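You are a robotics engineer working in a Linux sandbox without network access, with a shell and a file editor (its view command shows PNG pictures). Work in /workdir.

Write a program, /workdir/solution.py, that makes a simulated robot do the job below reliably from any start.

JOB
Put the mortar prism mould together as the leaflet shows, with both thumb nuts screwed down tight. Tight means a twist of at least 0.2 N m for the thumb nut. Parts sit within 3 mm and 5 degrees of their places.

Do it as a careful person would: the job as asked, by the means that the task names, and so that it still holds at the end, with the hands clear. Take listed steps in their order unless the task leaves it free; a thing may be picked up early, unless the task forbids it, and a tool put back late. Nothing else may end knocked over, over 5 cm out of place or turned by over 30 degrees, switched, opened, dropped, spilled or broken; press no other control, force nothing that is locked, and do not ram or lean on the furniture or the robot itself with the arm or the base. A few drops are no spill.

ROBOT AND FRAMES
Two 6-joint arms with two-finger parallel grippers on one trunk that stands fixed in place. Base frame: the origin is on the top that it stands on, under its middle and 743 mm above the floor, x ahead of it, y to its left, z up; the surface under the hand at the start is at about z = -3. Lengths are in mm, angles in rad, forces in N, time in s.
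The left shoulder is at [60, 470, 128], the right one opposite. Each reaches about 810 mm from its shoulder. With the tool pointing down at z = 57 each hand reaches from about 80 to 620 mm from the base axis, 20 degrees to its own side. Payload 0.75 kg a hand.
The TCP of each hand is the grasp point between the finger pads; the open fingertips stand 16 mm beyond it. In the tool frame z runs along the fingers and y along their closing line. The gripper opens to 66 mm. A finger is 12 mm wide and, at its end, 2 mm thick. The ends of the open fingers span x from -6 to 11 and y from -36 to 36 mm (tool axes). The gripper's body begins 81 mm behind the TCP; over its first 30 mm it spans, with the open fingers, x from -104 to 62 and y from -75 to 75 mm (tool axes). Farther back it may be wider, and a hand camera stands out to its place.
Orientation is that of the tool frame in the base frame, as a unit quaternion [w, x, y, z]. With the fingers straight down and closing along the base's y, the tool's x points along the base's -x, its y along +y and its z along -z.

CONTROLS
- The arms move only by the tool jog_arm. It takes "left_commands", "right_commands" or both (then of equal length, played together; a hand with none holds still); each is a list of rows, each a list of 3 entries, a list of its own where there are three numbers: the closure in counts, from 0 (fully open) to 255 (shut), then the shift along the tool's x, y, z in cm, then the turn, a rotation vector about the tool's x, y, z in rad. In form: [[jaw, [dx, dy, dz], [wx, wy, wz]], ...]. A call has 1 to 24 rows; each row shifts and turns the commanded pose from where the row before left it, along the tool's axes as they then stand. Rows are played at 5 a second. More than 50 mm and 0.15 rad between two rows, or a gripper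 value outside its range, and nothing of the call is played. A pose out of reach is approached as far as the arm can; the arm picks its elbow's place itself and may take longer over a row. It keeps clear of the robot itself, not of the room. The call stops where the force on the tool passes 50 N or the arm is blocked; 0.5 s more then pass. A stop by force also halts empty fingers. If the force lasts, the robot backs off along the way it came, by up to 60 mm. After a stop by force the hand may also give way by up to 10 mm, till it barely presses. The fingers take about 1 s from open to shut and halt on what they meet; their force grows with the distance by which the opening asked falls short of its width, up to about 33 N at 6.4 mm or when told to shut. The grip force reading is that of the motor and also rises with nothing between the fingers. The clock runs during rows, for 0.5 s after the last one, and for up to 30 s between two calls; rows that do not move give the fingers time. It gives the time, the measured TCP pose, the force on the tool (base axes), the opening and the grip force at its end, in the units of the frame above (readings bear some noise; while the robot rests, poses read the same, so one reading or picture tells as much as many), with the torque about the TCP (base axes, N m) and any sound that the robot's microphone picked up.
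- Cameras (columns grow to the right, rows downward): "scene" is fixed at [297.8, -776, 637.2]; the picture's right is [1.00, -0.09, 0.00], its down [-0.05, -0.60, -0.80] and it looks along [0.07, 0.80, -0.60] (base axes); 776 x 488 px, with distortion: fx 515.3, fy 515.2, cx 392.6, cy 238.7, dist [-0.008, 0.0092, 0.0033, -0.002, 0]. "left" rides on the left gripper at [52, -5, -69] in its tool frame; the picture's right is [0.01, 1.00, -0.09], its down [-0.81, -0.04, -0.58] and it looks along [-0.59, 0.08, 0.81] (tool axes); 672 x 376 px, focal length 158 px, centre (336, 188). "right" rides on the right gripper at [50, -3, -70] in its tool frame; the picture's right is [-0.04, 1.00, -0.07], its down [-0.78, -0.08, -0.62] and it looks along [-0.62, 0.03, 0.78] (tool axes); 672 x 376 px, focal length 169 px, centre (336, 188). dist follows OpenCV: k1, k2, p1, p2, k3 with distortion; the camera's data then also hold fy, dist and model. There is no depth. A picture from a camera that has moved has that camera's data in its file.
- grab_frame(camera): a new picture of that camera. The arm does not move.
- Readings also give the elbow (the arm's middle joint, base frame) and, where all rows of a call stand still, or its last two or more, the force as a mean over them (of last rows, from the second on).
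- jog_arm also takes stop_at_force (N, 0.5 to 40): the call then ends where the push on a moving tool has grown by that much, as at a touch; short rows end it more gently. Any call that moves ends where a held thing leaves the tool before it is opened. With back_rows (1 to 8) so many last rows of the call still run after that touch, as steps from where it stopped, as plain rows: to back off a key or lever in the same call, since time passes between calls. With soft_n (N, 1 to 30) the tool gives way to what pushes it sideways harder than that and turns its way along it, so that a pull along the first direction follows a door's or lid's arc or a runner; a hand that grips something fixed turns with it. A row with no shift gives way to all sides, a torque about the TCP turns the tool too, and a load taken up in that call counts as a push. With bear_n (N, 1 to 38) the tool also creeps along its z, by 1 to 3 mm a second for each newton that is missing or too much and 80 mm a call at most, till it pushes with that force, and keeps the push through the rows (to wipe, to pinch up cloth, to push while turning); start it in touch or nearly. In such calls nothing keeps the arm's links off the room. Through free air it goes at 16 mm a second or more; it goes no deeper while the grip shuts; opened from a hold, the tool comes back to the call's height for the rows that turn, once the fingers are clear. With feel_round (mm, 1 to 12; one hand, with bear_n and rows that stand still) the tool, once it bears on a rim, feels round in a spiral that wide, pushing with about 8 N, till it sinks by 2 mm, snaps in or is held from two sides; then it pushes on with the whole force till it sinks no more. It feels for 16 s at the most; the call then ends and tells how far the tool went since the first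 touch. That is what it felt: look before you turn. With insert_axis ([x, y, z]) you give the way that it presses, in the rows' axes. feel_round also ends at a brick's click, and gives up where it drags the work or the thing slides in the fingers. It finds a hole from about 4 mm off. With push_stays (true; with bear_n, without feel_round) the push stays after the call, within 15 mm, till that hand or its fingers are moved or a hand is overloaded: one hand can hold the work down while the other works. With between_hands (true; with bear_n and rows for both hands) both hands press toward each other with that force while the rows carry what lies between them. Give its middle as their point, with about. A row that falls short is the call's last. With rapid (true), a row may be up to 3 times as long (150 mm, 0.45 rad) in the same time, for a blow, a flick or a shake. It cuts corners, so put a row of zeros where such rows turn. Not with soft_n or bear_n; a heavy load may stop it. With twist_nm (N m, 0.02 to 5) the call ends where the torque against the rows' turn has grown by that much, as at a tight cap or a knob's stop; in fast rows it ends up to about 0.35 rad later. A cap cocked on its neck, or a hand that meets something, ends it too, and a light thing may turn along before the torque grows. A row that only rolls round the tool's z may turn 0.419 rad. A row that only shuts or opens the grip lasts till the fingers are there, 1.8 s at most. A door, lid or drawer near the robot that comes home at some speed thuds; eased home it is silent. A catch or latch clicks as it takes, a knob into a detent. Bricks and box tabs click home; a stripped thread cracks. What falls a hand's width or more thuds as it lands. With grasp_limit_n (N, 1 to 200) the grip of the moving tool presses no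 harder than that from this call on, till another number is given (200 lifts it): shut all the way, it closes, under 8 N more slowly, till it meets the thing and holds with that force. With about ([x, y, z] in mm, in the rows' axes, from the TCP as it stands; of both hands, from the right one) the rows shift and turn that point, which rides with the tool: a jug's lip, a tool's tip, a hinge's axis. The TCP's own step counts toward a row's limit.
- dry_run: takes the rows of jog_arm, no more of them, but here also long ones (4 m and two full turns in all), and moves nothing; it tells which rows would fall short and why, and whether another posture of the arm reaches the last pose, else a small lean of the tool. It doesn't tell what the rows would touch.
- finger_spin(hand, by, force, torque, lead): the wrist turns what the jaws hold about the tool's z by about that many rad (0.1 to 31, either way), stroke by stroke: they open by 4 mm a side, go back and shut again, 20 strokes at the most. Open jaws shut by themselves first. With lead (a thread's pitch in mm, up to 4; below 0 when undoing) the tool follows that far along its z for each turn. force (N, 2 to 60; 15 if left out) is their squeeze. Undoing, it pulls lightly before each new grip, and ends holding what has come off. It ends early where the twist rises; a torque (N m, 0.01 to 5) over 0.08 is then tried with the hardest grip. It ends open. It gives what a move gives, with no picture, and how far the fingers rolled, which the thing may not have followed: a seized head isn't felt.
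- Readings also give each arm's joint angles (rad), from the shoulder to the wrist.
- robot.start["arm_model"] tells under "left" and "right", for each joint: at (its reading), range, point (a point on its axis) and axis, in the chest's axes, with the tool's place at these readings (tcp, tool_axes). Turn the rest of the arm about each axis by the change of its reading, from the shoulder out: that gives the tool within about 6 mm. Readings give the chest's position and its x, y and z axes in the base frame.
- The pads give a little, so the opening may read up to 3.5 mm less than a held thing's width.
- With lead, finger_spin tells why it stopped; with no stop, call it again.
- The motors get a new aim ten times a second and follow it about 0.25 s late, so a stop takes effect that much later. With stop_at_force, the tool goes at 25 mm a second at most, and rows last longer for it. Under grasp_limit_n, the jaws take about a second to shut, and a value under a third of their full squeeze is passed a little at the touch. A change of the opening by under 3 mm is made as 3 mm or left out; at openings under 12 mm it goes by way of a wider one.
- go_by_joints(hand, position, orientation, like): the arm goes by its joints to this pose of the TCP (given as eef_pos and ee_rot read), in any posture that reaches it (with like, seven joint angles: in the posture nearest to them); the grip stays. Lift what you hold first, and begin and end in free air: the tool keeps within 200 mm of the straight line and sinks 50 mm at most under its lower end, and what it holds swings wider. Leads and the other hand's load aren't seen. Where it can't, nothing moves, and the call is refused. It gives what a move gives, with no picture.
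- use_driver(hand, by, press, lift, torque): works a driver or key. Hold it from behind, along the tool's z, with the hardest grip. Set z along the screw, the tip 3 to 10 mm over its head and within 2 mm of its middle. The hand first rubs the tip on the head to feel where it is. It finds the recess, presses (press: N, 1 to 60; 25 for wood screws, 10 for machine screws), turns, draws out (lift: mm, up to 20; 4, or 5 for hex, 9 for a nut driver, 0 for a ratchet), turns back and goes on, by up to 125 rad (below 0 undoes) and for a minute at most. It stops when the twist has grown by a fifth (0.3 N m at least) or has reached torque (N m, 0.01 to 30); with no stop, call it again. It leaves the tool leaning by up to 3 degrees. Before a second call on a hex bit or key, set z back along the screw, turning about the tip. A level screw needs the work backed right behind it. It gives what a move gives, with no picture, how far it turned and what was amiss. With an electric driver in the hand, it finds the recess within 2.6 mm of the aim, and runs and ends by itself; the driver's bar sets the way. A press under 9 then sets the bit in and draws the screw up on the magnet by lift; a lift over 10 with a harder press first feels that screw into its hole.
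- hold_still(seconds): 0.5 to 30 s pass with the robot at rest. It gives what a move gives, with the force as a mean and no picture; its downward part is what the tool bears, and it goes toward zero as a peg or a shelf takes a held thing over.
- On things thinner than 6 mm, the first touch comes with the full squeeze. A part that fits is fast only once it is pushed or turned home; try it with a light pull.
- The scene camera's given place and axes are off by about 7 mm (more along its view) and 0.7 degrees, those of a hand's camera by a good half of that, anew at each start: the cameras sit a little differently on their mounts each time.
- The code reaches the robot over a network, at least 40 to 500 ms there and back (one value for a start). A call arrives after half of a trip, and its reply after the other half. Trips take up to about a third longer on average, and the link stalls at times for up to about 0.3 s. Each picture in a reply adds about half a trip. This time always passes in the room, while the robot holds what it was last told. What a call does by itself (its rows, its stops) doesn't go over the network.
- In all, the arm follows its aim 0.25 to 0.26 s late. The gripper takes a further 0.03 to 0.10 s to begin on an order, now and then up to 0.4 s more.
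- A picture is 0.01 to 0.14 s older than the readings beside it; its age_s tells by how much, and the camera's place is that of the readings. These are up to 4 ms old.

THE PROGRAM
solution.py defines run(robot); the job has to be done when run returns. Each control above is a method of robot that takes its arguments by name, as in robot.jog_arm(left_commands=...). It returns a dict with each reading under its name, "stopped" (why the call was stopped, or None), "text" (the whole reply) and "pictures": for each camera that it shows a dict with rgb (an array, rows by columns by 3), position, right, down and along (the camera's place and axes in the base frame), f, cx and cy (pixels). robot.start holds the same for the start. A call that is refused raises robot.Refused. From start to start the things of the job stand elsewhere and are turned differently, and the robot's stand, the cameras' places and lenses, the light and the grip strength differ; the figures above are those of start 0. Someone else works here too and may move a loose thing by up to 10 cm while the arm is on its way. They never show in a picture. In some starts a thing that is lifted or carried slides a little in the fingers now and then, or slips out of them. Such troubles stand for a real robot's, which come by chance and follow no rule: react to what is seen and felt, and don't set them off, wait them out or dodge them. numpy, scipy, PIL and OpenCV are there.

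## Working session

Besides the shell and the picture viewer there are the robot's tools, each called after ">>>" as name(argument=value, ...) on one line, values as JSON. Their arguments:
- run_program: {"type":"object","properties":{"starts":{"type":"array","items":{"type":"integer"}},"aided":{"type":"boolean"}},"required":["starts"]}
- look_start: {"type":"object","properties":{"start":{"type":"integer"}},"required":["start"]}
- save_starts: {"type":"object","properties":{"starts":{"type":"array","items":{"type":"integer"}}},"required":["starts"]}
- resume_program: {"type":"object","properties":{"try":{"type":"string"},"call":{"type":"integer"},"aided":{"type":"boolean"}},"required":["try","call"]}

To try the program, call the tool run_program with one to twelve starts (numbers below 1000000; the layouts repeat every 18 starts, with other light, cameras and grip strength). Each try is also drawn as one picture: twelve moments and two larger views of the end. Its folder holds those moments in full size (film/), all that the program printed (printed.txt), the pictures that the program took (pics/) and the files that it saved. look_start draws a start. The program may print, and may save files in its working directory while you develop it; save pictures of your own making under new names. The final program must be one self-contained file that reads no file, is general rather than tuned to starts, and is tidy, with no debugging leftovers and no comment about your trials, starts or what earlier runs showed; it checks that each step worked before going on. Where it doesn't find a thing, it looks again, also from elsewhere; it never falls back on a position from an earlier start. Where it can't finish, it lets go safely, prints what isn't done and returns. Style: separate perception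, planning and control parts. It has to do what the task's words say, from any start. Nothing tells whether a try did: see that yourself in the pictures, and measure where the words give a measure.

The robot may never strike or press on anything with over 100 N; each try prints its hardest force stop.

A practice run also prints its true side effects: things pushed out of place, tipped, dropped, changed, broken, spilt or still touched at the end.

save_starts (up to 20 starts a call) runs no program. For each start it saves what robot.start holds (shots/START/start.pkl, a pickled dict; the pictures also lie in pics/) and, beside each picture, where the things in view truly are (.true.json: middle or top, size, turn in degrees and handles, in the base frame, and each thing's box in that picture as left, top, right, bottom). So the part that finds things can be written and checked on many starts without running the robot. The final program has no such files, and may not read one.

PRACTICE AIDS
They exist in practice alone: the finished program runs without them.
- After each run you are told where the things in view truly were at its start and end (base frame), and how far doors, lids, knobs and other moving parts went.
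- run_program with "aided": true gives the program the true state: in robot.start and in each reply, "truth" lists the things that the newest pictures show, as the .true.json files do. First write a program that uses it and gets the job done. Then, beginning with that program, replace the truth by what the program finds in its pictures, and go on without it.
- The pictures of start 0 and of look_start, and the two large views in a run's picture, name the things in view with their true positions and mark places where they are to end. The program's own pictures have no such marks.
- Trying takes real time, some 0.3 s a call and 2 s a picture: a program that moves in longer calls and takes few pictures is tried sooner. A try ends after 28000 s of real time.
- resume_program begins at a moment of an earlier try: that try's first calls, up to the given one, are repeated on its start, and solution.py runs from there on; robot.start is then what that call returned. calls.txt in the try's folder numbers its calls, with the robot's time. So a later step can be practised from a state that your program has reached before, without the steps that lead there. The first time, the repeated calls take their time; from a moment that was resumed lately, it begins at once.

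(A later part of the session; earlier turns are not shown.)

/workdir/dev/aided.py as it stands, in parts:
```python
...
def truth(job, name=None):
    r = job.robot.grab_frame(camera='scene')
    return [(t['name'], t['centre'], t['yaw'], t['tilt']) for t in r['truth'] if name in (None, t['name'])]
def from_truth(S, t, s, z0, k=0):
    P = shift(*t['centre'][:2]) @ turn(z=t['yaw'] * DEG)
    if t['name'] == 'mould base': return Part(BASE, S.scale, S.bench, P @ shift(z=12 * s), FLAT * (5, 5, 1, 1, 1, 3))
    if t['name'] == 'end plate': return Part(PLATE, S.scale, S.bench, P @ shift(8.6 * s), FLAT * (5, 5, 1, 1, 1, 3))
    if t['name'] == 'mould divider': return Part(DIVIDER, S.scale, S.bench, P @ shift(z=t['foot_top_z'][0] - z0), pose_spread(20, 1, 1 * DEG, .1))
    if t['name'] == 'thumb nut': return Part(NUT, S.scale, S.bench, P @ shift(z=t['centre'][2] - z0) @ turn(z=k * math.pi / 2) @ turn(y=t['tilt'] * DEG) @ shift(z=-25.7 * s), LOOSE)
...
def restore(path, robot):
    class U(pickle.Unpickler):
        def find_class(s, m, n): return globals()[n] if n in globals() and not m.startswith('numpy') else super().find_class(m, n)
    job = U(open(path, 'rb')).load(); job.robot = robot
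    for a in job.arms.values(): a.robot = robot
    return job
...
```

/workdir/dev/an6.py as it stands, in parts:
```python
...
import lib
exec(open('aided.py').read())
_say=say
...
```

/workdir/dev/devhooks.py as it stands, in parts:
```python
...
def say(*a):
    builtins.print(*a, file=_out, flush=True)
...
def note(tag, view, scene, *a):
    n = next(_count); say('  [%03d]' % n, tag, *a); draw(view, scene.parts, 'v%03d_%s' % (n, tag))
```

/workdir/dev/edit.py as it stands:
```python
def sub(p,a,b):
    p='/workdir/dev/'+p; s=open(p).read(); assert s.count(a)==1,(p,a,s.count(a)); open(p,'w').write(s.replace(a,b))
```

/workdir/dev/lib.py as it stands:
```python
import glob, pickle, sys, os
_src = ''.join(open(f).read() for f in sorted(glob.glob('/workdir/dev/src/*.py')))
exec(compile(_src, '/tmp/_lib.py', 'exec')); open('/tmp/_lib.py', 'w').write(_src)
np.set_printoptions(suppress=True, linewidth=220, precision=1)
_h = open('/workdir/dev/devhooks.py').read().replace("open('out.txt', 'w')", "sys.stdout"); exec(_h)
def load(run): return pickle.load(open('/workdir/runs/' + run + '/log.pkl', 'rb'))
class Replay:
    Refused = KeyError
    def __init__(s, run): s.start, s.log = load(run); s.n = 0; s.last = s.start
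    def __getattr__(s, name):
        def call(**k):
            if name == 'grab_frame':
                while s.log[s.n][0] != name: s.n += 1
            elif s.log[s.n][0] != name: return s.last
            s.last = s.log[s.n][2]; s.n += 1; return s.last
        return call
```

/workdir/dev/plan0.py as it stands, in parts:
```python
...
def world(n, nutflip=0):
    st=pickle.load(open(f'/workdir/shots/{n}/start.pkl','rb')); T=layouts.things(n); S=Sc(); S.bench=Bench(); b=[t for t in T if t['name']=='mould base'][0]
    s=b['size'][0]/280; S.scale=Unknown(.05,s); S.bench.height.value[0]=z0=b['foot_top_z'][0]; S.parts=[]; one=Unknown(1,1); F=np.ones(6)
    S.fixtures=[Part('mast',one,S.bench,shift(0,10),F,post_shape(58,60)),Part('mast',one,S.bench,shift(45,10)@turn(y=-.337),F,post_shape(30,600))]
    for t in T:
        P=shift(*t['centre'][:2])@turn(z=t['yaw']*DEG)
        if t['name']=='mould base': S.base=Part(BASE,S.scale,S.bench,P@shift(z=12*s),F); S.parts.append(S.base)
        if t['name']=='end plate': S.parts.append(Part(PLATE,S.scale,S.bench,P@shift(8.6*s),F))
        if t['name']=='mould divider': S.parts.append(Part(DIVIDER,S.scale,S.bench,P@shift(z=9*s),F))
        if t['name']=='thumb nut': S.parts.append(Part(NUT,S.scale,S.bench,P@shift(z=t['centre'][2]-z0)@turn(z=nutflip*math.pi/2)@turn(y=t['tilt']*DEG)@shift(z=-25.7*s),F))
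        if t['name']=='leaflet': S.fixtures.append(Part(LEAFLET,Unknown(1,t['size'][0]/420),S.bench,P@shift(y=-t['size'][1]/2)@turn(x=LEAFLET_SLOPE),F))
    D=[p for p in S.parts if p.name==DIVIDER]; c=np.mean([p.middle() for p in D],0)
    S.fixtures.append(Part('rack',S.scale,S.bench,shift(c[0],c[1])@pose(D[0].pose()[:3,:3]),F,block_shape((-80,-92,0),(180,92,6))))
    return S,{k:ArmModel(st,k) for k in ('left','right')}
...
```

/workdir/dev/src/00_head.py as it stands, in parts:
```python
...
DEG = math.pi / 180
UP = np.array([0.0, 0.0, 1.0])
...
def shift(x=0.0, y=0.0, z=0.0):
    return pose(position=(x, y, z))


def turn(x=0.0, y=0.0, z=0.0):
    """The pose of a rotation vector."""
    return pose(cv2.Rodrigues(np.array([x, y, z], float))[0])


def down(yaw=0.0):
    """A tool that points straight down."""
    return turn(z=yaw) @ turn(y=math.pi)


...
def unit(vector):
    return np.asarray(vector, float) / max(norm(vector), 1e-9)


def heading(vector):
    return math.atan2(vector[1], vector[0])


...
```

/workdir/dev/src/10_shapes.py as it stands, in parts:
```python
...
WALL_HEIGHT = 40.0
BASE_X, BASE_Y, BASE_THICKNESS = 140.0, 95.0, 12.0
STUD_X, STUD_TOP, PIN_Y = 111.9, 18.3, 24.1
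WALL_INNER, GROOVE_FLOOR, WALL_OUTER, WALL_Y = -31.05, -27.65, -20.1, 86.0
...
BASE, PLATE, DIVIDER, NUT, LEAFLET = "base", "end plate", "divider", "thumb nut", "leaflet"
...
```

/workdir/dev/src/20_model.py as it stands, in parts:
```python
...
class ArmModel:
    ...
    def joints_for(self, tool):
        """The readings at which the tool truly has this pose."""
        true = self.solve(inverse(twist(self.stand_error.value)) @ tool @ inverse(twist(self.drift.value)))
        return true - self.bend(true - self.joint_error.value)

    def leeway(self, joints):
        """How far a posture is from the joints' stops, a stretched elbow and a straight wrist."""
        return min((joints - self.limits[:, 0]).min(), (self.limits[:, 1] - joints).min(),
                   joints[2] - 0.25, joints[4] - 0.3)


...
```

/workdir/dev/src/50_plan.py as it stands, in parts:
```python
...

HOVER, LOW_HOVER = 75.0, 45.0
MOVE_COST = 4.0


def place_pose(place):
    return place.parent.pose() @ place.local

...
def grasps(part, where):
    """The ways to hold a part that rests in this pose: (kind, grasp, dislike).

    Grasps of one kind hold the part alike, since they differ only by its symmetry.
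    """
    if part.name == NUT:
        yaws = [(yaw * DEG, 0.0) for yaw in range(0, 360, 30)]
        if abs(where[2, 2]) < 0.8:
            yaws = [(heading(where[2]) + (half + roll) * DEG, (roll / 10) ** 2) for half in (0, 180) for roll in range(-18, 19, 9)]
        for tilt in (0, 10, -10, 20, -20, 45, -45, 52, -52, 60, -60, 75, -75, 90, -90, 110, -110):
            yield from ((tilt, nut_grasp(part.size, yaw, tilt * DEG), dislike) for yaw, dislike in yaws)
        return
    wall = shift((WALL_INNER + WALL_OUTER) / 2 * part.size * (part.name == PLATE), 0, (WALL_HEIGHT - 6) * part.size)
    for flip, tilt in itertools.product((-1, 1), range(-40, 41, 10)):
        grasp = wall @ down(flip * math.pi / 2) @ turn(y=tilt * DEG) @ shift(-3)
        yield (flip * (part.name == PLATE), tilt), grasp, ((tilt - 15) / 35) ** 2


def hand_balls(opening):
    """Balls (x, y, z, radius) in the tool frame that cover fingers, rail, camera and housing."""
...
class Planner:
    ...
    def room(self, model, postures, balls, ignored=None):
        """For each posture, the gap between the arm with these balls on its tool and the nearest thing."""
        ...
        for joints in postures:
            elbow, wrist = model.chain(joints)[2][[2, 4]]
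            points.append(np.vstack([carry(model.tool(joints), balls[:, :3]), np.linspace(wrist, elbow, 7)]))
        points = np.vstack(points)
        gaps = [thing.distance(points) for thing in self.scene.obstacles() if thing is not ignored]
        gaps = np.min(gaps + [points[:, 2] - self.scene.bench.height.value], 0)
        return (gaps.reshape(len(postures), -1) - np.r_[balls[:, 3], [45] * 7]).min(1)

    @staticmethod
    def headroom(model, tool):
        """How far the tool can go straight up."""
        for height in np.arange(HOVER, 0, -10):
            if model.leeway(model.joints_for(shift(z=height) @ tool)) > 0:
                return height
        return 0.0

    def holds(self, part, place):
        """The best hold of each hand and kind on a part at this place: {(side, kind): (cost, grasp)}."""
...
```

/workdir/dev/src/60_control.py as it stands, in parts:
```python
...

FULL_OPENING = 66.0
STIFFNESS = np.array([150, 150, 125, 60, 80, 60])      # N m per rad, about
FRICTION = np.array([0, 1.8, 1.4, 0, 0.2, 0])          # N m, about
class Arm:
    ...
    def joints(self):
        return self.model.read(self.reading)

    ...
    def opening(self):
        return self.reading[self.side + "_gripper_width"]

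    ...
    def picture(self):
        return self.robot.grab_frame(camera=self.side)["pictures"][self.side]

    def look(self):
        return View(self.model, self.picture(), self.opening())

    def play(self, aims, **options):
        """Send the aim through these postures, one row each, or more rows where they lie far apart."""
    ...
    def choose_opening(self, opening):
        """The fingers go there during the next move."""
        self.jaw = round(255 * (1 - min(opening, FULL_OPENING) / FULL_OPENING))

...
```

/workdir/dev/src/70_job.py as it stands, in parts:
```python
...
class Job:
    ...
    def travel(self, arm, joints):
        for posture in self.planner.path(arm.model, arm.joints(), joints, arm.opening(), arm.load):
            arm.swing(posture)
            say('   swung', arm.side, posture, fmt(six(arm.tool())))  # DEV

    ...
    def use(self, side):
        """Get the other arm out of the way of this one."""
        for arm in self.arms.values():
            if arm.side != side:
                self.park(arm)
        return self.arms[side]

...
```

```bash
cd /workdir; grep -vE "nudge|ins h|swung|  drift" runs/011_start9/out.txt | grep -v "^\[('mould" | cut -c1-300
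```

```text
left mount [1.4 -2.3 5.1 | 0.01 0.10 0.00] 0.9047049495799482
left scale 1.075133821474493 1.075 0.0024053541552224228 z [-7.5] -6.0 joint [ 0.19  1.33 -1.91  0.69  2.62  0.45] sag [-0.81 -2.27  4.98] [0.1 -0.0 0.3 | 0.14 0.23 -0.00] [1.6 -2.4 5.2 | -0.13 -0.03 -0.01]
right mount [-0.2 3.4 -3.0 | 0.09 -0.31 0.29] 0.9094512643384152
right scale 1.0711436728296069 1.075 0.0014876353646307223 z [-2.17] -6.0 joint [-1.39  0.48 -0.92  3.43  1.57  1.32] sag [-4.54  8.8  -0.48] [0.1 -0.7 0.4 | 0.10 0.01 -0.00] [-0.4 3.1 -2.8 | -0.11 -0.22 0.30]
nut [np.float64(0.47), np.float64(0.14), np.float64(0.78), np.float64(0.14)]
nut [np.float64(0.14), np.float64(0.56), np.float64(0.16), np.float64(0.49)]
SAVED survey 43 <run_path>
ROUTE end plate 43 [('right', 10, array([323.,  22.,  11.]))]
  [000] pick 0.91 [-0.5 0.8 -0.0 | -0.01 -0.00 -0.04] [-0.0 -0.1 -0.2 | -0.46 0.07 -0.07]
  [001] pick 0.06 [-0.5 0.8 -0.0 | -0.01 -0.00 -0.03] [-0.0 -0.1 -0.2 | -0.48 0.07 -0.08]
TROUBLE the end plate isn't where it was
refound {'name': 'end plate', 'centre': [327.0, -455.0, 16.0], 'size': [48.0, 185.0, 43.0], 'yaw': -89.0, 'tilt': 0, 'foot_top_z': [-6.0, 37.0]}
ROUTE end plate 52 [('right', 10, array([323.,  22.,  11.]))]
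  [002] pick 0.87 [-2.8 1.1 -0.0 | -0.01 0.00 0.39] [0.0 -0.0 -0.2 | -0.52 -0.07 -0.09]
  [003] pick 0.85 [-2.8 1.0 -0.0 | -0.01 -0.00 0.38] [-0.0 0.0 -0.3 | -0.55 0.05 -0.12]
   closed 11.8 11.729023217484194 [-0.5 -1.4 0.5 | -0.71 0.19 -0.07]
  [004] load 0.77 [-0.4 0.1 0.5 | 1.01 0.11 0.23] 11.8
  [005] load 0.85 [-0.8 -0.1 4.1 | -0.60 0.98 -0.13] 11.8
   bearings 0.81 [-0.6 0.9 1.0 | 0.01 0.09 0.07]
  [006] load 0.85 [0.0 0.0 -0.0 | -0.01 0.04 -0.00] 11.8
   bearings 0.83 [-1.0 1.0 1.0 | 0.01 0.16 -0.00]
   inserted 1.420736797255291
  [007] left 0.93 [0.2 -0.7 1.7 | 0.28 -0.68 -0.13] [-0.4 0.0 0.9 | -0.05 -0.02 -0.02]
SAVED end plate 103 <run_path>
ROUTE end plate 103 [('right', 10, array([ 301., -216.,   11.]))]
  [008] pick 0.86 [-0.2 0.5 -0.0 | 0.01 -0.00 -0.10] [-0.0 -0.0 -0.1 | 0.25 0.07 0.04]
  [009] pick 0.85 [0.0 0.9 -0.0 | 0.01 -0.00 -0.07] [-0.1 -0.1 -0.2 | 0.21 0.06 0.04]
   closed 11.8 11.729023217484194 [-1.3 -1.4 0.4 | -0.52 0.59 0.20]
  [010] load 0.88 [0.6 0.0 0.3 | -0.12 0.79 -0.27] 11.8
  [011] load 0.86 [-0.1 -0.0 -0.0 | -0.06 0.05 0.07] 11.8
   bearings 0.61 [-0.2 1.1 -0.2 | -0.22 0.02 0.12]
  [012] load 0.82 [-0.0 -0.1 0.0 | -0.17 0.00 0.05] 11.8
   bearings 0.53 [-0.2 1.0 -0.3 | -0.23 0.09 0.30]
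   inserted 1.1489922244694881
  [013] left 0.88 [0.8 -0.3 1.0 | 0.11 0.44 0.12] [-0.2 0.3 0.5 | -0.01 -0.01 0.01]
SAVED end plate 158 <run_path>
ROUTE thumb nut 158 [('left', -60, array([260., -67.,  11.])), ('right', 0, array([ 301., -216.,   17.]))]
  [014] pick 0.82 [2.8 -2.5 5.8 | -1.19 6.88 -1.27] [-0.6 -0.3 1.2 | 0.04 -0.03 0.01]
  [015] pick 0.80 [3.2 -2.8 3.3 | -0.89 4.65 -1.60] [-0.6 -0.3 0.7 | 0.00 0.01 -0.03]
   closed 28.1 28.920879166399384 [-0.1 -0.3 1.3 | 0.03 -0.08 0.31]
   #193 jog_arm stopped in row 5 (left hand): the held thing left the tool; the commanded pose is now the measured one ['stopped in row 5 (left hand): the held thing left the tool; the commanded pose is now the measured one']
TROUBLE the left arm was stopped: stopped in row 5 (left hand): the held thing left the tool; the commanded pose is now the measured one
```

```bash
cd /workdir; grep -A40 "ROUTE divider" runs/011_start7/out.txt | cut -c1-200; grep -B32 "inserted 7.08" runs/011_start7/out.txt | cut -c1-200; cd dev; python3 - <<'E'
from lib import *
st,L=load('011_start7')
for i in list(range(214,224))+list(range(329,338)):
    n,k,r=L[i]
    if n!='grab_frame': 
        s='right' if i<300 else 'left'; print(i+1,n,r['t'],r[s+'_joint angles'],r[s+'_eef_pos'],r[s+'_moment'],r[s+'_gripper_width'],[x for x in r if not x.startswith(('left','right'))])
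print(L[219][2]['text'])
R='/workdir/runs/011_start7/'
ims=[cv2.imread(glob.glob(R+'v%03d*'%i)[0]) for i in (38,39,23,24)]
cv2.imwrite('/tmp/a.png',cv2.resize(np.vstack([np.hstack(ims[:2]),np.hstack(ims[2:])]),None,fx=.75,fy=.75,interpolation=cv2.INTER_AREA))
E
cat > mv.py <<'E'
import sys,glob,cv2,numpy as np
R='/workdir/runs/'+sys.argv[1]+'/'
ims=[cv2.imread(glob.glob(R+'v%03d*'%int(i))[0]) for i in sys.argv[2:]]
if len(ims)>1:
    ims+=[ims[0]*0]*(len(ims)%2); im=cv2.resize(np.vstack([np.hstack(ims[i:i+2]) for i in range(0,len(ims),2)]),None,fx=.7,fy=.7,interpolation=cv2.INTER_AREA)
else: im=ims[0]
cv2.imwrite('/tmp/a.png',im)
E
```

```text
ROUTE divider 344 [('left', 30, array([301., -94.,  14.]))]
   swung left [-1.14  0.66  1.   -0.01  1.45  2.95] [263.5 19.9 127.2 | -156.85 85.87 -2.07]
   swung left [-1.02  0.28  1.76  0.18  1.61  0.39] [232.2 266.5 114.9 | -105.55 -112.43 -29.04]
  [038] pick 0.71 [0.6 -6.4 -0.1 | 0.12 0.03 0.00] [0.6 -0.0 0.3 | -0.00 0.06 0.00]
       nudge [-1.5 -4.1 -0.0 | 0.48 -0.26 1.27] rise -14.0 stir 0.0 z 106.4 press -1.7 [0.2 0.4 0.7] [ -3.  15.  11.  -4.  -3. -20.]
       nudge [0.1 -2.6 -0.0 | 1.06 -0.55 0.98] rise -14.0 stir 0.0 z 91.4 press -2.2 [0.7 0.8 0.9] [ -3.  15.  11.  -6.  -2. -21.]
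       nudge [1.6 -1.5 -0.0 | 0.32 -0.73 0.50] rise -13.8 stir 0.0 z 76.6 press -3.1 [0.7 0.9 0.9] [ -3.  13.  12.  -3.  -2. -21.]
       nudge [1.0 -0.7 -0.0 | 0.29 -0.44 0.07] rise -4.1 stir 0.0 z 72.0 press -2.0 [0.7 1.  0.6] [ -3.  11.  15.  -2.  -6. -27.]
  [039] pick 0.68 [2.3 -6.1 0.1 | 0.24 -0.07 -0.09] [0.4 -0.2 0.7 | 0.02 0.08 0.01]
       nudge [2.3 0.6 -0.0 | 0.38 -0.61 0.19] rise -14.0 stir 0.0 z 59.5 press -2.4 [0.7 0.9 0.8] [ -3.  16.  14.   2.  -1. -26.]
       nudge [2.2 -2.2 -0.0 | -0.21 -0.30 -0.07] rise -12.3 stir 0.0 z 57.1 press 24.8 [0.7 0.5 0.4] [  0.  35.  24.  -3. -42. -31.]
       nudge [1.4 -2.3 -0.0 | -0.60 0.02 0.27] rise 0.0 stir 0.0 z 57.1 press 22.9 [0.6 0.5 0.2] [  1.  35.  20.  -3. -33. -33.]
       nudge [1.3 -2.4 -0.0 | -0.63 0.18 0.02] rise 0.0 stir 0.0 z 57.1 press 23.1 [0.5 0.5 0.1] [  1.  35.  16.  -3. -40. -34.]
       nudge [1.3 -2.4 -0.0 | -0.63 0.18 0.02] rise 0.0 stir 0.0 z 57.1 press 25.0 [0.2 0.5 0.4] [  3.  35.  14.  -4. -43. -34.]
       nudge [0.7 -0.8 -0.0 | -0.29 0.38 -0.00] rise -10.8 stir 0.0 z 56.9 press 44.6 [0.1 0.2 0.1] [  4.  59.  27.  -2. -56. -38.]
   closed 0.0 9.079556193892152 [-2.5 -0.6 -17.0 | 0.00 0.67 0.89]
TROUBLE the fingers missed the divider
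   closed 24.6 25.53625179532168 [-0.2 2.0 -0.8 | 0.24 -0.06 -0.04]
       nudge [0.0 0.0 0.0 | 0.00 0.00 0.00] rise 5.0 stir 0.0 z 68.3 press -6.6 [0.  0.  0.2] [ -0. -10.  -6.   4.  -2.   0.]
       nudge [-0.6 -0.5 0.0 | 0.02 0.22 -0.12] rise 5.0 stir 0.0 z 70.3 press -10.1 [0.  0.  0.5] [  1. -20.  -8.   8.   1.  -3.]
       nudge [-2.0 -1.0 0.0 | 0.00 0.43 0.08] rise 5.0 stir 0.0 z 77.0 press -10.9 [0.  0.6 0.7] [  0. -20.  -9.  12.  -2.  -6.]
  [020] load 0.78 [-2.4 0.1 4.3 | 0.35 -0.16 0.00] 24.6
   swung right [ 0.79  0.8   0.74 -0.02  1.61 -1.72] [426.9 -102.7 152.1 | 170.06 -58.40 0.27]
       nudge [2.6 -2.1 -0.0 | -0.23 0.13 -0.31] rise -14.0 stir 0.0 z 141.5 press -2.7 [0.8 0.4 0.7] [-5.  5.  2. -3.  4.  4.]
       nudge [1.1 2.0 -0.0 | 0.39 0.06 -0.07] rise -14.0 stir 0.0 z 126.4 press -0.8 [0.8 0.6 0.9] [-4.  6.  0. -0.  6.  6.]
       nudge [1.9 3.0 -0.0 | 0.66 -0.21 -0.07] rise -9.5 stir 0.0 z 115.7 press -2.8 [0.8 0.9 0.9] [-4.  5. -0. -3.  5.  6.]
  [021] load 0.73 [0.2 -0.2 -0.0 | -0.18 -0.35 0.06] 24.8
   bearings 0.69 [-0.3 0.8 -0.8 | -0.06 -0.06 -0.05]
       nudge [1.8 0.6 -0.0 | 0.05 -0.54 0.07] rise -12.2 stir 0.0 z 106.9 press -1.6 [0.8 0.9 0.7] [ -4.   2.  16.  -5. -12.   6.]
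       nudge [0.7 0.1 -0.0 | 0.09 -0.49 0.07] rise -6.0 stir 0.0 z 96.8 press -2.8 [0.8 1.  0.9] [-4.  1.  3. -6.  2.  5.]
       nudge [3.2 2.9 0.0 | 0.51 -0.91 0.09] rise 0.0 stir 0.0 z 96.5 press -2.9 [0.8 1.  0.9] [-4.  1.  3. -6. -4.  4.]
  [022] load 0.80 [0.2 0.0 -0.3 | 0.04 0.15 -0.00] 24.8
   bearings 0.71 [-0.2 0.7 -0.9 | -0.12 -0.09 -0.07]
     ins h 21.3 behind 0.0
       nudge [0.4 0.6 -0.0 | 0.05 -0.28 0.04] rise -2.1 stir 0.0 z 96.7 press -2.0 [0.8 0.6 0.4] [-3.  2.  8. -5. -5.  4.]
     ins h 21.4 behind 2.1
       nudge [-0.8 -0.2 -0.0 | -0.16 -0.05 0.06] rise -2.1 stir 0.0 z 92.8 press -2.9 [0.8 0.8 0.7] [-4. -0.  9. -4.  0.  3.]
     ins h 17.6 behind 0.2
       nudge [0.1 0.5 -0.0 | 0.08 -0.30 0.05] rise -2.0 stir 0.0 z 92.3 press -1.9 [0.8 0.7 0.4] [-4.  1. 14. -3. -5.  2.]
     ins h 17.1 behind 1.7
       nudge [-0.3 0.1 -0.0 | -0.03 -0.19 0.05] rise -2.0 stir 0.0 z 87.9 press -3.2 [0.8 0.9 0.8] [-4.  0.  7. -2. -1.  1.]
     ins h 12.6 behind 0.0
       nudge [1.8 1.8 -0.0 | 0.32 -0.56 0.02] rise -2.0 stir 0.0 z 87.3 press -2.1 [0.8 0.7 0.4] [-4.  1. 12. -2. -9.  1.]
     ins h 12.1 behind 1.4
       nudge [0.4 0.5 -0.0 | 0.03 -0.26 0.02] rise -2.0 stir 0.0 z 85.4 press -1.1 [0.8 0.5 0.7] [-4.  3. 12. -2. -3.  1.]
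     ins h 10.2 behind 1.4
       nudge [0.0 0.0 -0.0 | -0.05 -0.18 0.03] rise -3.5 stir 0.0 z 82.4 press -0.6 [0.8 0.3 0.9] [-4.  6. 10. -3.  1.  1.]
     ins h 7.1 behind 1.7
       nudge [0.0 0.0 -0.0 | -0.22 -0.10 0.02] rise -3.5 stir 0.0 z 82.4 press 5.1 [0.8 0.1 0.4] [ -4.  11.  17.  -3. -10.   0.]
   inserted 7.086575360396459
215 jog_arm 311.1 [0.789, 0.627, 0.0, 1.121, -0.024, 1.396, -1.717] [429.4, -105.1, 83.9] [-0.06, 0.07, -0.07] 24.8 ['stopped', 'text', 't', 'chest position', 'chest axes', 'truth', 'pictures']
216 jog_arm 311.9 [0.789, 0.627, 0.0, 1.129, -0.023, 1.382, -1.717] [429.2, -104.7, 80.8] [-0.16, 0.03, -0.08] 24.8 ['stopped', 'text', 't', 'chest position', 'chest axes', 'truth', 'pictures']
217 jog_arm 312.8 [0.789, 0.627, 0.0, 1.131, -0.023, 1.382, -1.717] [429.2, -104.6, 80.8] [-0.21, 0.2, -0.05] 24.6 ['stopped', 'text', 't', 'chest position', 'chest axes', 'truth', 'pictures']
220 finger_spin 381.5 [0.768, 0.675, 0.0, 1.094, -0.002, 1.4, 3.053] [435.9, -107.1, 66.1] [-0.11, 0.0, 0.13] 66.0 ['stopped', 'text', 't', 'chest position', 'chest axes', 'fingers rolled', 'strokes', 'truth', 'pictures']
222 finger_spin 413.1 [0.78, 0.675, 0.0, 1.086, 0.009, 1.422, 3.06] [428.4, -102.5, 68.7] [0.1, 0.03, 0.08] 24.9 ['stopped', 'text', 't', 'chest position', 'chest axes', 'fingers rolled', 'strokes', 'truth', 'pictures']
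224 jog_arm 415.5 [0.78, 0.675, 0.0, 1.086, 0.009, 1.422, 3.06] [428.4, -102.5, 68.7] [-0.01, 0.06, 0.0] 25.5 ['stopped', 'text', 't', 'chest position', 'chest axes', 'truth', 'pictures']
330 jog_arm 536.9 [1.138, 0.466, 0.0, 1.396, 0.035, 1.262, 0.499] [254.8, 32.3, 83.3] [0.07, 0.05, 0.15] 24.6 ['stopped', 'text', 't', 'chest position', 'chest axes', 'truth', 'pictures']
331 jog_arm 537.8 [1.138, 0.468, 0.0, 1.403, 0.033, 1.25, 0.497] [255.4, 32.2, 80.9] [0.19, 0.0, 0.09] 24.0 ['stopped', 'text', 't', 'chest position', 'chest axes', 'truth', 'pictures']
332 jog_arm 538.6 [1.138, 0.466, 0.0, 1.405, 0.033, 1.244, 0.497] [255.4, 32.3, 80.9] [0.05, -0.04, -0.01] 24.0 ['stopped', 'text', 't', 'chest position', 'chest axes', 'truth', 'pictures']
335 finger_spin 567.8 [1.14, 0.508, 0.0, 1.335, 0.017, 1.297, -3.06] [260.5, 26.2, 80.7] [0.13, 0.12, 0.05] 24.9 ['stopped', 'text', 't', 'chest position', 'chest axes', 'fingers rolled', 'strokes', 'truth', 'pictures']
337 jog_arm 569.4 [1.14, 0.508, 0.0, 1.335, 0.017, 1.297, -3.06] [260.4, 26.3, 80.7] [-0.16, 0.02, 0.12] 25.6 ['stopped', 'text', 't', 'chest position', 'chest axes', 'truth', 'pictures']
338 jog_arm 570.6 [1.14, 0.508, 0.0, 1.335, 0.017, 1.295, -3.06] [260.3, 25.8, 80.7] [0.09, 0.08, 0.12] 41.5 ['stopped', 'text', 't', 'chest position', 'chest axes', 'truth', 'pictures']
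t: 381.5
left_eef_pos: [291.3, 538.3, 209.6]
left_ee_rot: [0.003, 0.004, 1.0, -0.007]
left_ft_force: [6.8, 2.0, 3.2]
left_mean force: [6.27, 1.39, 3.11]
left_moment: [0.04, 0.07, -0.1]
left_gripper_width: 41.7
left_finger_force: 0.0
left_joint angles: [-0.298, -0.387, 0.0, 2.021, 0.014, 1.508, -0.309]
left_elbow: [3.9, 453.0, 428.3]
right_eef_pos: [435.9, -107.1, 66.1]
right_ee_rot: [0.005, 0.91, 0.415, -0.014]
right_ft_force: [2.4, 1.4, 2.6]
right_mean force: [3.1, 1.96, 3.16]
right_moment: [-0.11, 0.0, 0.13]
right_gripper_width: 66.0
right_finger_force: 0.1
right_joint angles: [0.768, 0.675, 0.0, 1.094, -0.002, 1.4, 3.053]
right_elbow: [228.0, -306.8, 325.1]
chest position: [0.0, 0.1, 128.1]
chest axes: [[1.0, 0.0, 0.0], [0.0, 1.0, 0.0], [0.0, 0.0, 1.0]]
fingers rolled: 4.416
strokes: 5
```

View /tmp/a.png

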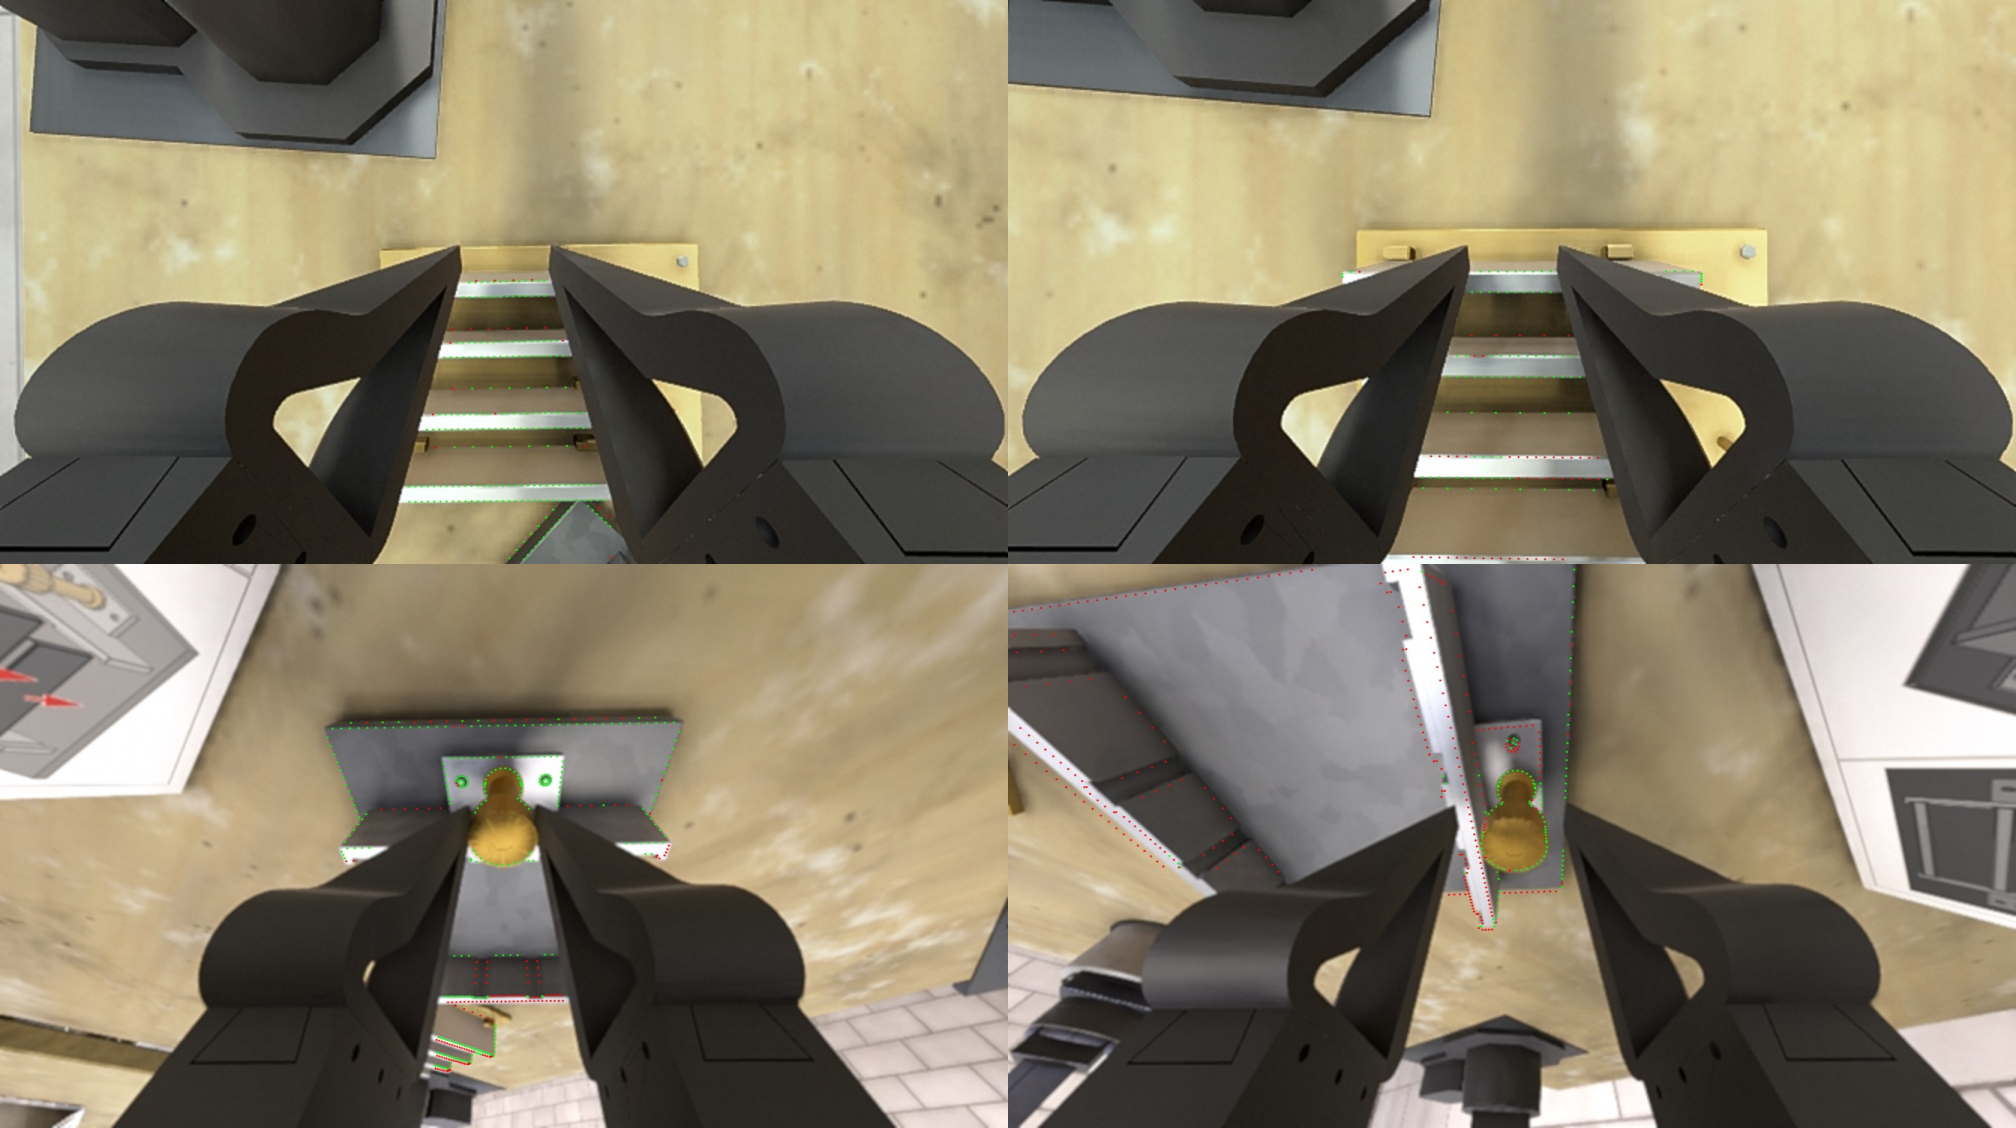

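```bash
cd /workdir/dev; python3 - <<'E'
from edit import sub
sub('src/10_shapes.py','140.0, 95.0, 12.0','140.0, 95.0, 14.0')
sub('aided.py','shift(z=12 * s)','shift(z=14 * s)')
sub('plan0.py','shift(z=12*s)','shift(z=14*s)')
sub('src/50_plan.py','''    wall = shift((WALL_INNER + WALL_OUTER) / 2 * part.size * (part.name == PLATE), 0, (WALL_HEIGHT - 6) * part.size)
    for flip, tilt in itertools.product((-1, 1), range(-40, 41, 10)):
        grasp = wall @ down(flip * math.pi / 2) @ turn(y=tilt * DEG) @ shift(-3)
''','''    wall = shift(z=(WALL_HEIGHT - 6) * part.size)
    if part.name == PLATE:
        wall = wall @ shift((WALL_INNER + WALL_OUTER) / 2 * part.size) @ turn(z=math.pi / 2)
    for flip, tilt in itertools.product((0, 1), range(-40, 41, 10)):
        grasp = wall @ down(flip * math.pi) @ turn(y=tilt * DEG) @ shift(-3)
''')
E
cat > exp2.py <<'E'
def main(robot):
    job = restore('/workdir/runs/011_start7/job_217.pkl', robot); a = job.arms['right']; a.load = None
    def st(tag): r = a.reading; say(tag, r['t'], a.joints(), r['right_eef_pos'], r['right_ft_force'], r['right_moment'], a.opening(), truth(job, 'thumb nut')[0])
    def roll(to):
        n = math.ceil(abs(to - a.aim[5]) / .41); a.reading = robot.jog_arm(right_commands=[[a.jaw, [0, 0, 0], [0, 0, (to - a.aim[5]) / n]]] * n); a.aim[5] = to
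    st('start')
    for to in (-1, 0, 1, 2, 2.9): roll(to); st('turn')
    for k in range(8):
        a.choose_opening(36); a.play([a.aim]); roll(-2.9); st('back'); a.choose_opening(0); a.play([a.aim])
        for to in (0, 2.9): roll(to); st('turn')
        if k % 3 == 0: note('n', a.look(), job.scene)
E
./build.sh devhooks.py aided.py exp2.py
```

```text
(no output)
```

>>> resume_program(try="011_start7", call=217, aided=true)

```text
start 7: the program ran to its end; ended at 411 s after 78 calls; force stops 0; side effects: prism nut is still touched; picture: runs/012_start7/film.png
truly, at the start (base frame, mm): mould base middle [344.0, -39.0, 14.0], turned -38.0 degrees; end plate middle [366.0, -302.0, 17.0], turned -105.0 degrees; end plate middle [205.0, -437.0, 17.0], turned 178.0 degrees; mould divider middle [229.0, 271.0, 26.0], turned 5.0 degrees; mould divider middle [228.0, 228.0, 26.0], turned 5.0 degrees; mould divider middle [232.0, 184.0, 26.0], turned 5.0 degrees; mould divider middle [236.0, 140.0, 26.0], turned 5.0 degrees; thumb nut middle [384.0, 297.0, 16.0], turned -21.0 degrees; thumb nut middle [251.0, 340.0, 11.0], turned 34.0 degrees; leaflet middle [643.0, -139.0, 127.0], turned -87.0 degrees
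truly, at the end (base frame, mm): mould base middle [344.0, -41.0, 14.0], turned -39.0 degrees; end plate middle [268.0, 21.0, 31.0], turned 141.0 degrees; end plate middle [419.0, -102.0, 31.0], turned -39.0 degrees; mould divider middle [229.0, 271.0, 26.0], turned 5.0 degrees; mould divider middle [228.0, 228.0, 26.0], turned 5.0 degrees; mould divider middle [232.0, 184.0, 26.0], turned 5.0 degrees; mould divider middle [236.0, 140.0, 26.0], turned 5.0 degrees; thumb nut middle [425.0, -107.0, 42.0], turned 15.0 degrees; thumb nut middle [251.0, 340.0, 11.0], turned 34.0 degrees; leaflet middle [643.0, -139.0, 127.0], turned -87.0 degrees
```

```bash
cd /workdir; cat $(ls -d runs/012*)/out.txt | cut -c1-250
```

```text
start 312.8 [ 0.79  0.82  0.94 -0.02  1.38 -1.72] [429.2, -104.6, 80.8] [3.3, 5.2, 9.1] [-0.21, 0.2, -0.05] 24.6 ('thumb nut', [427.0, -104.0, 48.0], -159.0, 0)
turn 314.0 [ 0.79  0.82  0.94 -0.02  1.39 -1.02] [428.0, -105.4, 80.4] [-3.1, -1.9, 6.8] [0.14, -0.24, 0.15] 24.8 ('thumb nut', [427.0, -104.0, 48.0], 161.0, 0)
turn 315.5 [ 0.79  0.82  0.94 -0.02  1.39 -0.02] [425.9, -105.1, 80.4] [-3.2, -1.7, 10.6] [0.22, 0.09, 0.1] 24.6 ('thumb nut', [427.0, -104.0, 48.0], 103.0, 0)
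turn 316.9 [ 0.8   0.82  0.95 -0.02  1.38  0.99] [424.9, -102.7, 80.1] [-0.8, 1.2, 7.8] [-0.11, 0.3, 0.09] 24.6 ('thumb nut', [427.0, -104.0, 48.0], 46.0, 0)
turn 318.4 [ 0.8   0.82  0.95 -0.02  1.37  1.98] [426.2, -101.0, 79.8] [0.3, 3.5, 7.1] [-0.06, 0.28, 0.1] 24.8 ('thumb nut', [427.0, -104.0, 48.0], -12.0, 0)
turn 319.9 [ 0.79  0.82  0.94 -0.02  1.36  2.89] [428.7, -101.0, 79.8] [-4.2, -1.7, 3.8] [-0.1, 0.0, 0.1] 24.8 ('thumb nut', [427.0, -104.0, 48.0], -63.0, 0)
back 325.7 [ 0.79  0.83  0.95 -0.03  1.37 -2.89] [428.0, -106.9, 72.0] [-1.1, 0.3, 1.3] [0.03, -0.05, -0.1] 35.7 ('thumb nut', [427.0, -104.0, 48.0], -63.0, 0)
turn 329.2 [ 0.79  0.84  0.94 -0.02  1.36 -0.01] [429.0, -101.5, 71.3] [4.9, 5.9, -0.7] [-0.04, 0.14, 0.1] 24.8 ('thumb nut', [427.0, -104.0, 47.0], 134.0, 0)
turn 331.8 [ 0.79  0.83  0.95 -0.02  1.38  2.9 ] [426.3, -105.1, 71.0] [-0.3, -0.3, 1.1] [0.23, 0.06, 0.11] 24.8 ('thumb nut', [427.0, -104.0, 46.0], -33.0, 0)
  [000] n
back 337.0 [ 0.79  0.83  0.95 -0.02  1.38 -2.89] [425.7, -107.1, 69.5] [-6.9, -5.5, -1.5] [0.02, -0.07, -0.08] 35.9 ('thumb nut', [427.0, -104.0, 46.0], -33.0, 0)
turn 340.5 [ 0.79  0.84  0.95 -0.02  1.35 -0.01] [429.1, -101.5, 69.1] [3.1, 4.0, -1.5] [0.03, -0.02, 0.1] 24.4 ('thumb nut', [427.0, -104.0, 46.0], 162.0, 0)
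turn 343.0 [ 0.79  0.84  0.95 -0.02  1.38  2.88] [425.9, -106.1, 68.4] [1.7, 2.9, 0.0] [0.16, 0.12, 0.09] 24.6 ('thumb nut', [427.0, -104.0, 45.0], -4.0, 0)
back 347.9 [ 0.79  0.84  0.95 -0.02  1.37 -2.88] [427.2, -107.1, 67.4] [0.2, 1.4, -0.2] [-0.04, 0.06, -0.09] 35.5 ('thumb nut', [427.0, -104.0, 45.0], -4.0, 0)
turn 351.4 [ 0.79  0.84  0.95 -0.02  1.35 -0.01] [428.1, -102.7, 67.0] [6.7, 8.7, 0.3] [-0.05, 0.22, 0.12] 24.6 ('thumb nut', [427.0, -105.0, 45.0], -169.0, 0)
turn 353.8 [ 0.79  0.84  0.95 -0.02  1.37  2.89] [426.1, -105.8, 66.9] [-2.4, -0.8, -1.5] [0.25, 0.09, 0.16] 24.6 ('thumb nut', [427.0, -105.0, 44.0], 25.0, 0)
back 358.7 [ 0.79  0.84  0.95 -0.02  1.37 -2.88] [426.9, -107.0, 66.2] [4.2, 5.4, 0.3] [0.03, 0.05, -0.06] 35.5 ('thumb nut', [427.0, -105.0, 44.0], 25.0, 0)
turn 362.2 [ 0.79  0.84  0.95 -0.02  1.36 -0.01] [427.9, -103.8, 65.8] [-1.5, -0.8, -3.0] [0.07, 0.12, 0.15] 24.6 ('thumb nut', [426.0, -106.0, 44.0], -139.0, 0)
turn 364.6 [ 0.79  0.84  0.95 -0.02  1.38  2.89] [424.9, -107.4, 65.8] [2.7, 3.4, 1.6] [0.16, 0.24, 0.11] 24.8 ('thumb nut', [426.0, -106.0, 43.0], 55.0, 0)
  [001] n
back 369.8 [ 0.78  0.84  0.95 -0.02  1.37 -2.88] [428.6, -108.7, 65.6] [5.3, 6.3, -0.9] [-0.05, 0.11, -0.11] 35.9 ('thumb nut', [426.0, -106.0, 43.0], 55.0, 0)
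turn 373.3 [ 0.79  0.84  0.95 -0.02  1.37 -0.01] [426.2, -105.6, 65.3] [-4.8, -4.0, 0.1] [0.25, 0.07, 0.14] 24.4 ('thumb nut', [426.0, -106.0, 43.0], -109.0, 0)
turn 375.8 [ 0.79  0.84  0.95 -0.02  1.37  2.89] [426.5, -105.5, 65.0] [3.4, 3.5, -0.3] [0.04, 0.15, 0.11] 24.4 ('thumb nut', [426.0, -106.0, 42.0], 86.0, 0)
back 381.5 [ 0.79  0.84  0.95 -0.02  1.37 -2.88] [427.8, -108.9, 65.2] [-2.8, -3.0, -2.2] [0.1, -0.03, -0.05] 35.5 ('thumb nut', [426.0, -106.0, 42.0], 86.0, 0)
turn 385.0 [ 0.79  0.84  0.95 -0.03  1.38 -0.02] [425.7, -106.7, 65.8] [1.3, 1.3, 0.4] [0.08, -0.04, 0.52] 25.1 ('thumb nut', [426.0, -107.0, 42.0], 17.0, 0)
turn 387.5 [ 0.79  0.84  0.95 -0.02  1.37  2.88] [426.0, -106.1, 66.0] [3.9, 4.3, -0.3] [-0.01, 0.08, 0.39] 25.1 ('thumb nut', [426.0, -107.0, 42.0], 16.0, 0)
back 393.2 [ 0.79  0.84  0.95 -0.02  1.37 -2.88] [428.4, -107.8, 66.0] [5.4, 4.3, -0.7] [0.12, -0.01, -0.05] 35.9 ('thumb nut', [426.0, -107.0, 42.0], 16.0, 0)
turn 396.7 [ 0.79  0.84  0.95 -0.02  1.37 -0.02] [426.1, -106.2, 66.1] [3.7, 2.8, -0.3] [0.01, 0.11, 0.58] 24.9 ('thumb nut', [426.0, -107.0, 42.0], 16.0, 0)
turn 399.2 [ 0.79  0.84  0.95 -0.02  1.37  2.89] [425.9, -106.4, 66.1] [3.1, 2.6, 0.5] [-0.09, 0.03, 0.44] 25.1 ('thumb nut', [426.0, -107.0, 42.0], 16.0, 0)
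  [002] n
back 404.3 [ 0.79  0.84  0.95 -0.02  1.37 -2.88] [428.5, -108.0, 65.9] [8.1, 8.8, 0.6] [0.01, 0.08, -0.09] 35.9 ('thumb nut', [426.0, -107.0, 42.0], 16.0, 0)
turn 407.8 [ 0.79  0.84  0.95 -0.02  1.38 -0.02] [425.4, -106.9, 66.1] [1.2, 1.0, -0.5] [-0.04, 0.12, 0.55] 25.1 ('thumb nut', [425.0, -107.0, 42.0], 15.0, 0)
turn 410.4 [ 0.79  0.84  0.95 -0.02  1.38  2.89] [425.1, -107.8, 65.9] [-2.2, -0.7, 0.0] [-0.14, 0.04, 0.46] 24.9 ('thumb nut', [425.0, -107.0, 42.0], 15.0, 0)
```

```bash
cd /workdir
cd dev; python3 - <<'E'
from edit import sub
sub('src/50_plan.py','''    @staticmethod
    def gate(''','''    def viewpoint(self, model, target, height, yaw):
        """A posture whose camera looks at the target from that height, as steeply as the arm can; or None."""
        out = unit((target - model.shoulder) * (1, 1, 0))
        for back in range(0, 400, 15):
            tilt = np.cross(out, UP) * 0.7 * math.atan2(back, height)
            tool = (shift(*target + height * UP - back * out) @ turn(*tilt) @ down(heading(out) + yaw)
                    @ shift(*-model.given_mount[:3, 3]))
            joints = model.joints_for(tool)
            if model.leeway(joints) > 0.15 and self.room(model, [joints], hand_balls(FULL_OPENING))[0] > 30:
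                return joints
        return None

    @staticmethod
    def gate(''')
sub('src/60_control.py','FULL_OPENING = 66.0\n','')
sub('src/50_plan.py','HOVER, LOW_HOVER','FULL_OPENING = 66.0\nHOVER, LOW_HOVER')
sub('src/50_plan.py','MOVE_COST = 4.0\n','''MOVE_COST = 4.0
# Where the left hand looks at first (the right one likewise): x, y, the camera's height and its yaw.
SURVEY = ((250, 440, 290, 1.4), (430, 400, 290, 0.0), (420, 200, 290, -0.9), (250, 240, 280, 0.6), (300, 130, 240, 2.3),
          (360, 0, 290, 1.2), (300, -20, 330, 0.0), (240, -40, 250, -0.9), (290, 40, 260, -2.2))
''')
E
cat > exp3.py <<'E'
def main(robot):
    job = Job(robot)
    for side, sign in (('left', 1), ('right', -1)):
        a = job.use(side)
        for x, y, h, yaw in SURVEY:
            job.travel(a, job.planner.viewpoint(a.model, np.array([x, sign * y, 0]), h, sign * yaw)); a.picture()
E
./build.sh devhooks.py aided.py exp3.py; python3 - <<'E'
from lib import *
R=Replay('011_start7'); job=Job(R); m=job.arms['left'].model
for x,y,h,yaw in SURVEY:
    q=job.planner.viewpoint(m,np.array([x,y,0]),h,yaw); print(q, m.tool(q)[:3,3], m.tool(q)[:3,2])
print(cv2.__version__, hasattr(cv2,'createLineSegmentDetector'))
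E
df -h /workdir | tail -1
```

```text
[ 0.06 -0.32  1.87  0.    1.58 -1.18] [264.83 483.22 222.93] [ 0.  0. -1.]
[-0.19  0.41  1.11  0.    1.62 -0.  ] [474.87 391.37 222.93] [ 0. -0. -1.]
[-0.72  0.64  0.76 -0.    1.74  0.83] [421.11 154.32 222.93] [ 0. -0. -1.]
[-0.8   0.12  1.51  0.    1.51 -0.52] [293.87 227.23 212.93] [ 0.  0. -1.]
[-0.87  0.3   1.43  0.    1.41 -2.21] [310.41 174.49 172.93] [ 0.  0. -1.]
[-0.92  0.73  0.61 -0.01  1.66 -1.12] [377.6   51.51 225.98] [ 0.08 -0.12 -0.99]
[-1.12  0.69  0.52  0.    1.74 -0.  ] [285.52   9.29 272.56] [ 0.08 -0.17 -0.98]
[-1.3   0.88  0.49  0.01  1.69  0.83] [207.44 -55.53 185.53] [ 0.03 -0.08 -1.  ]
[-1.16  0.56  0.99 -0.    1.59  2.12] [244.76  46.41 192.93] [-0.  0. -1.]
4.12.0 True
/dev/vda        252G  2.5G   79G   3% /
```

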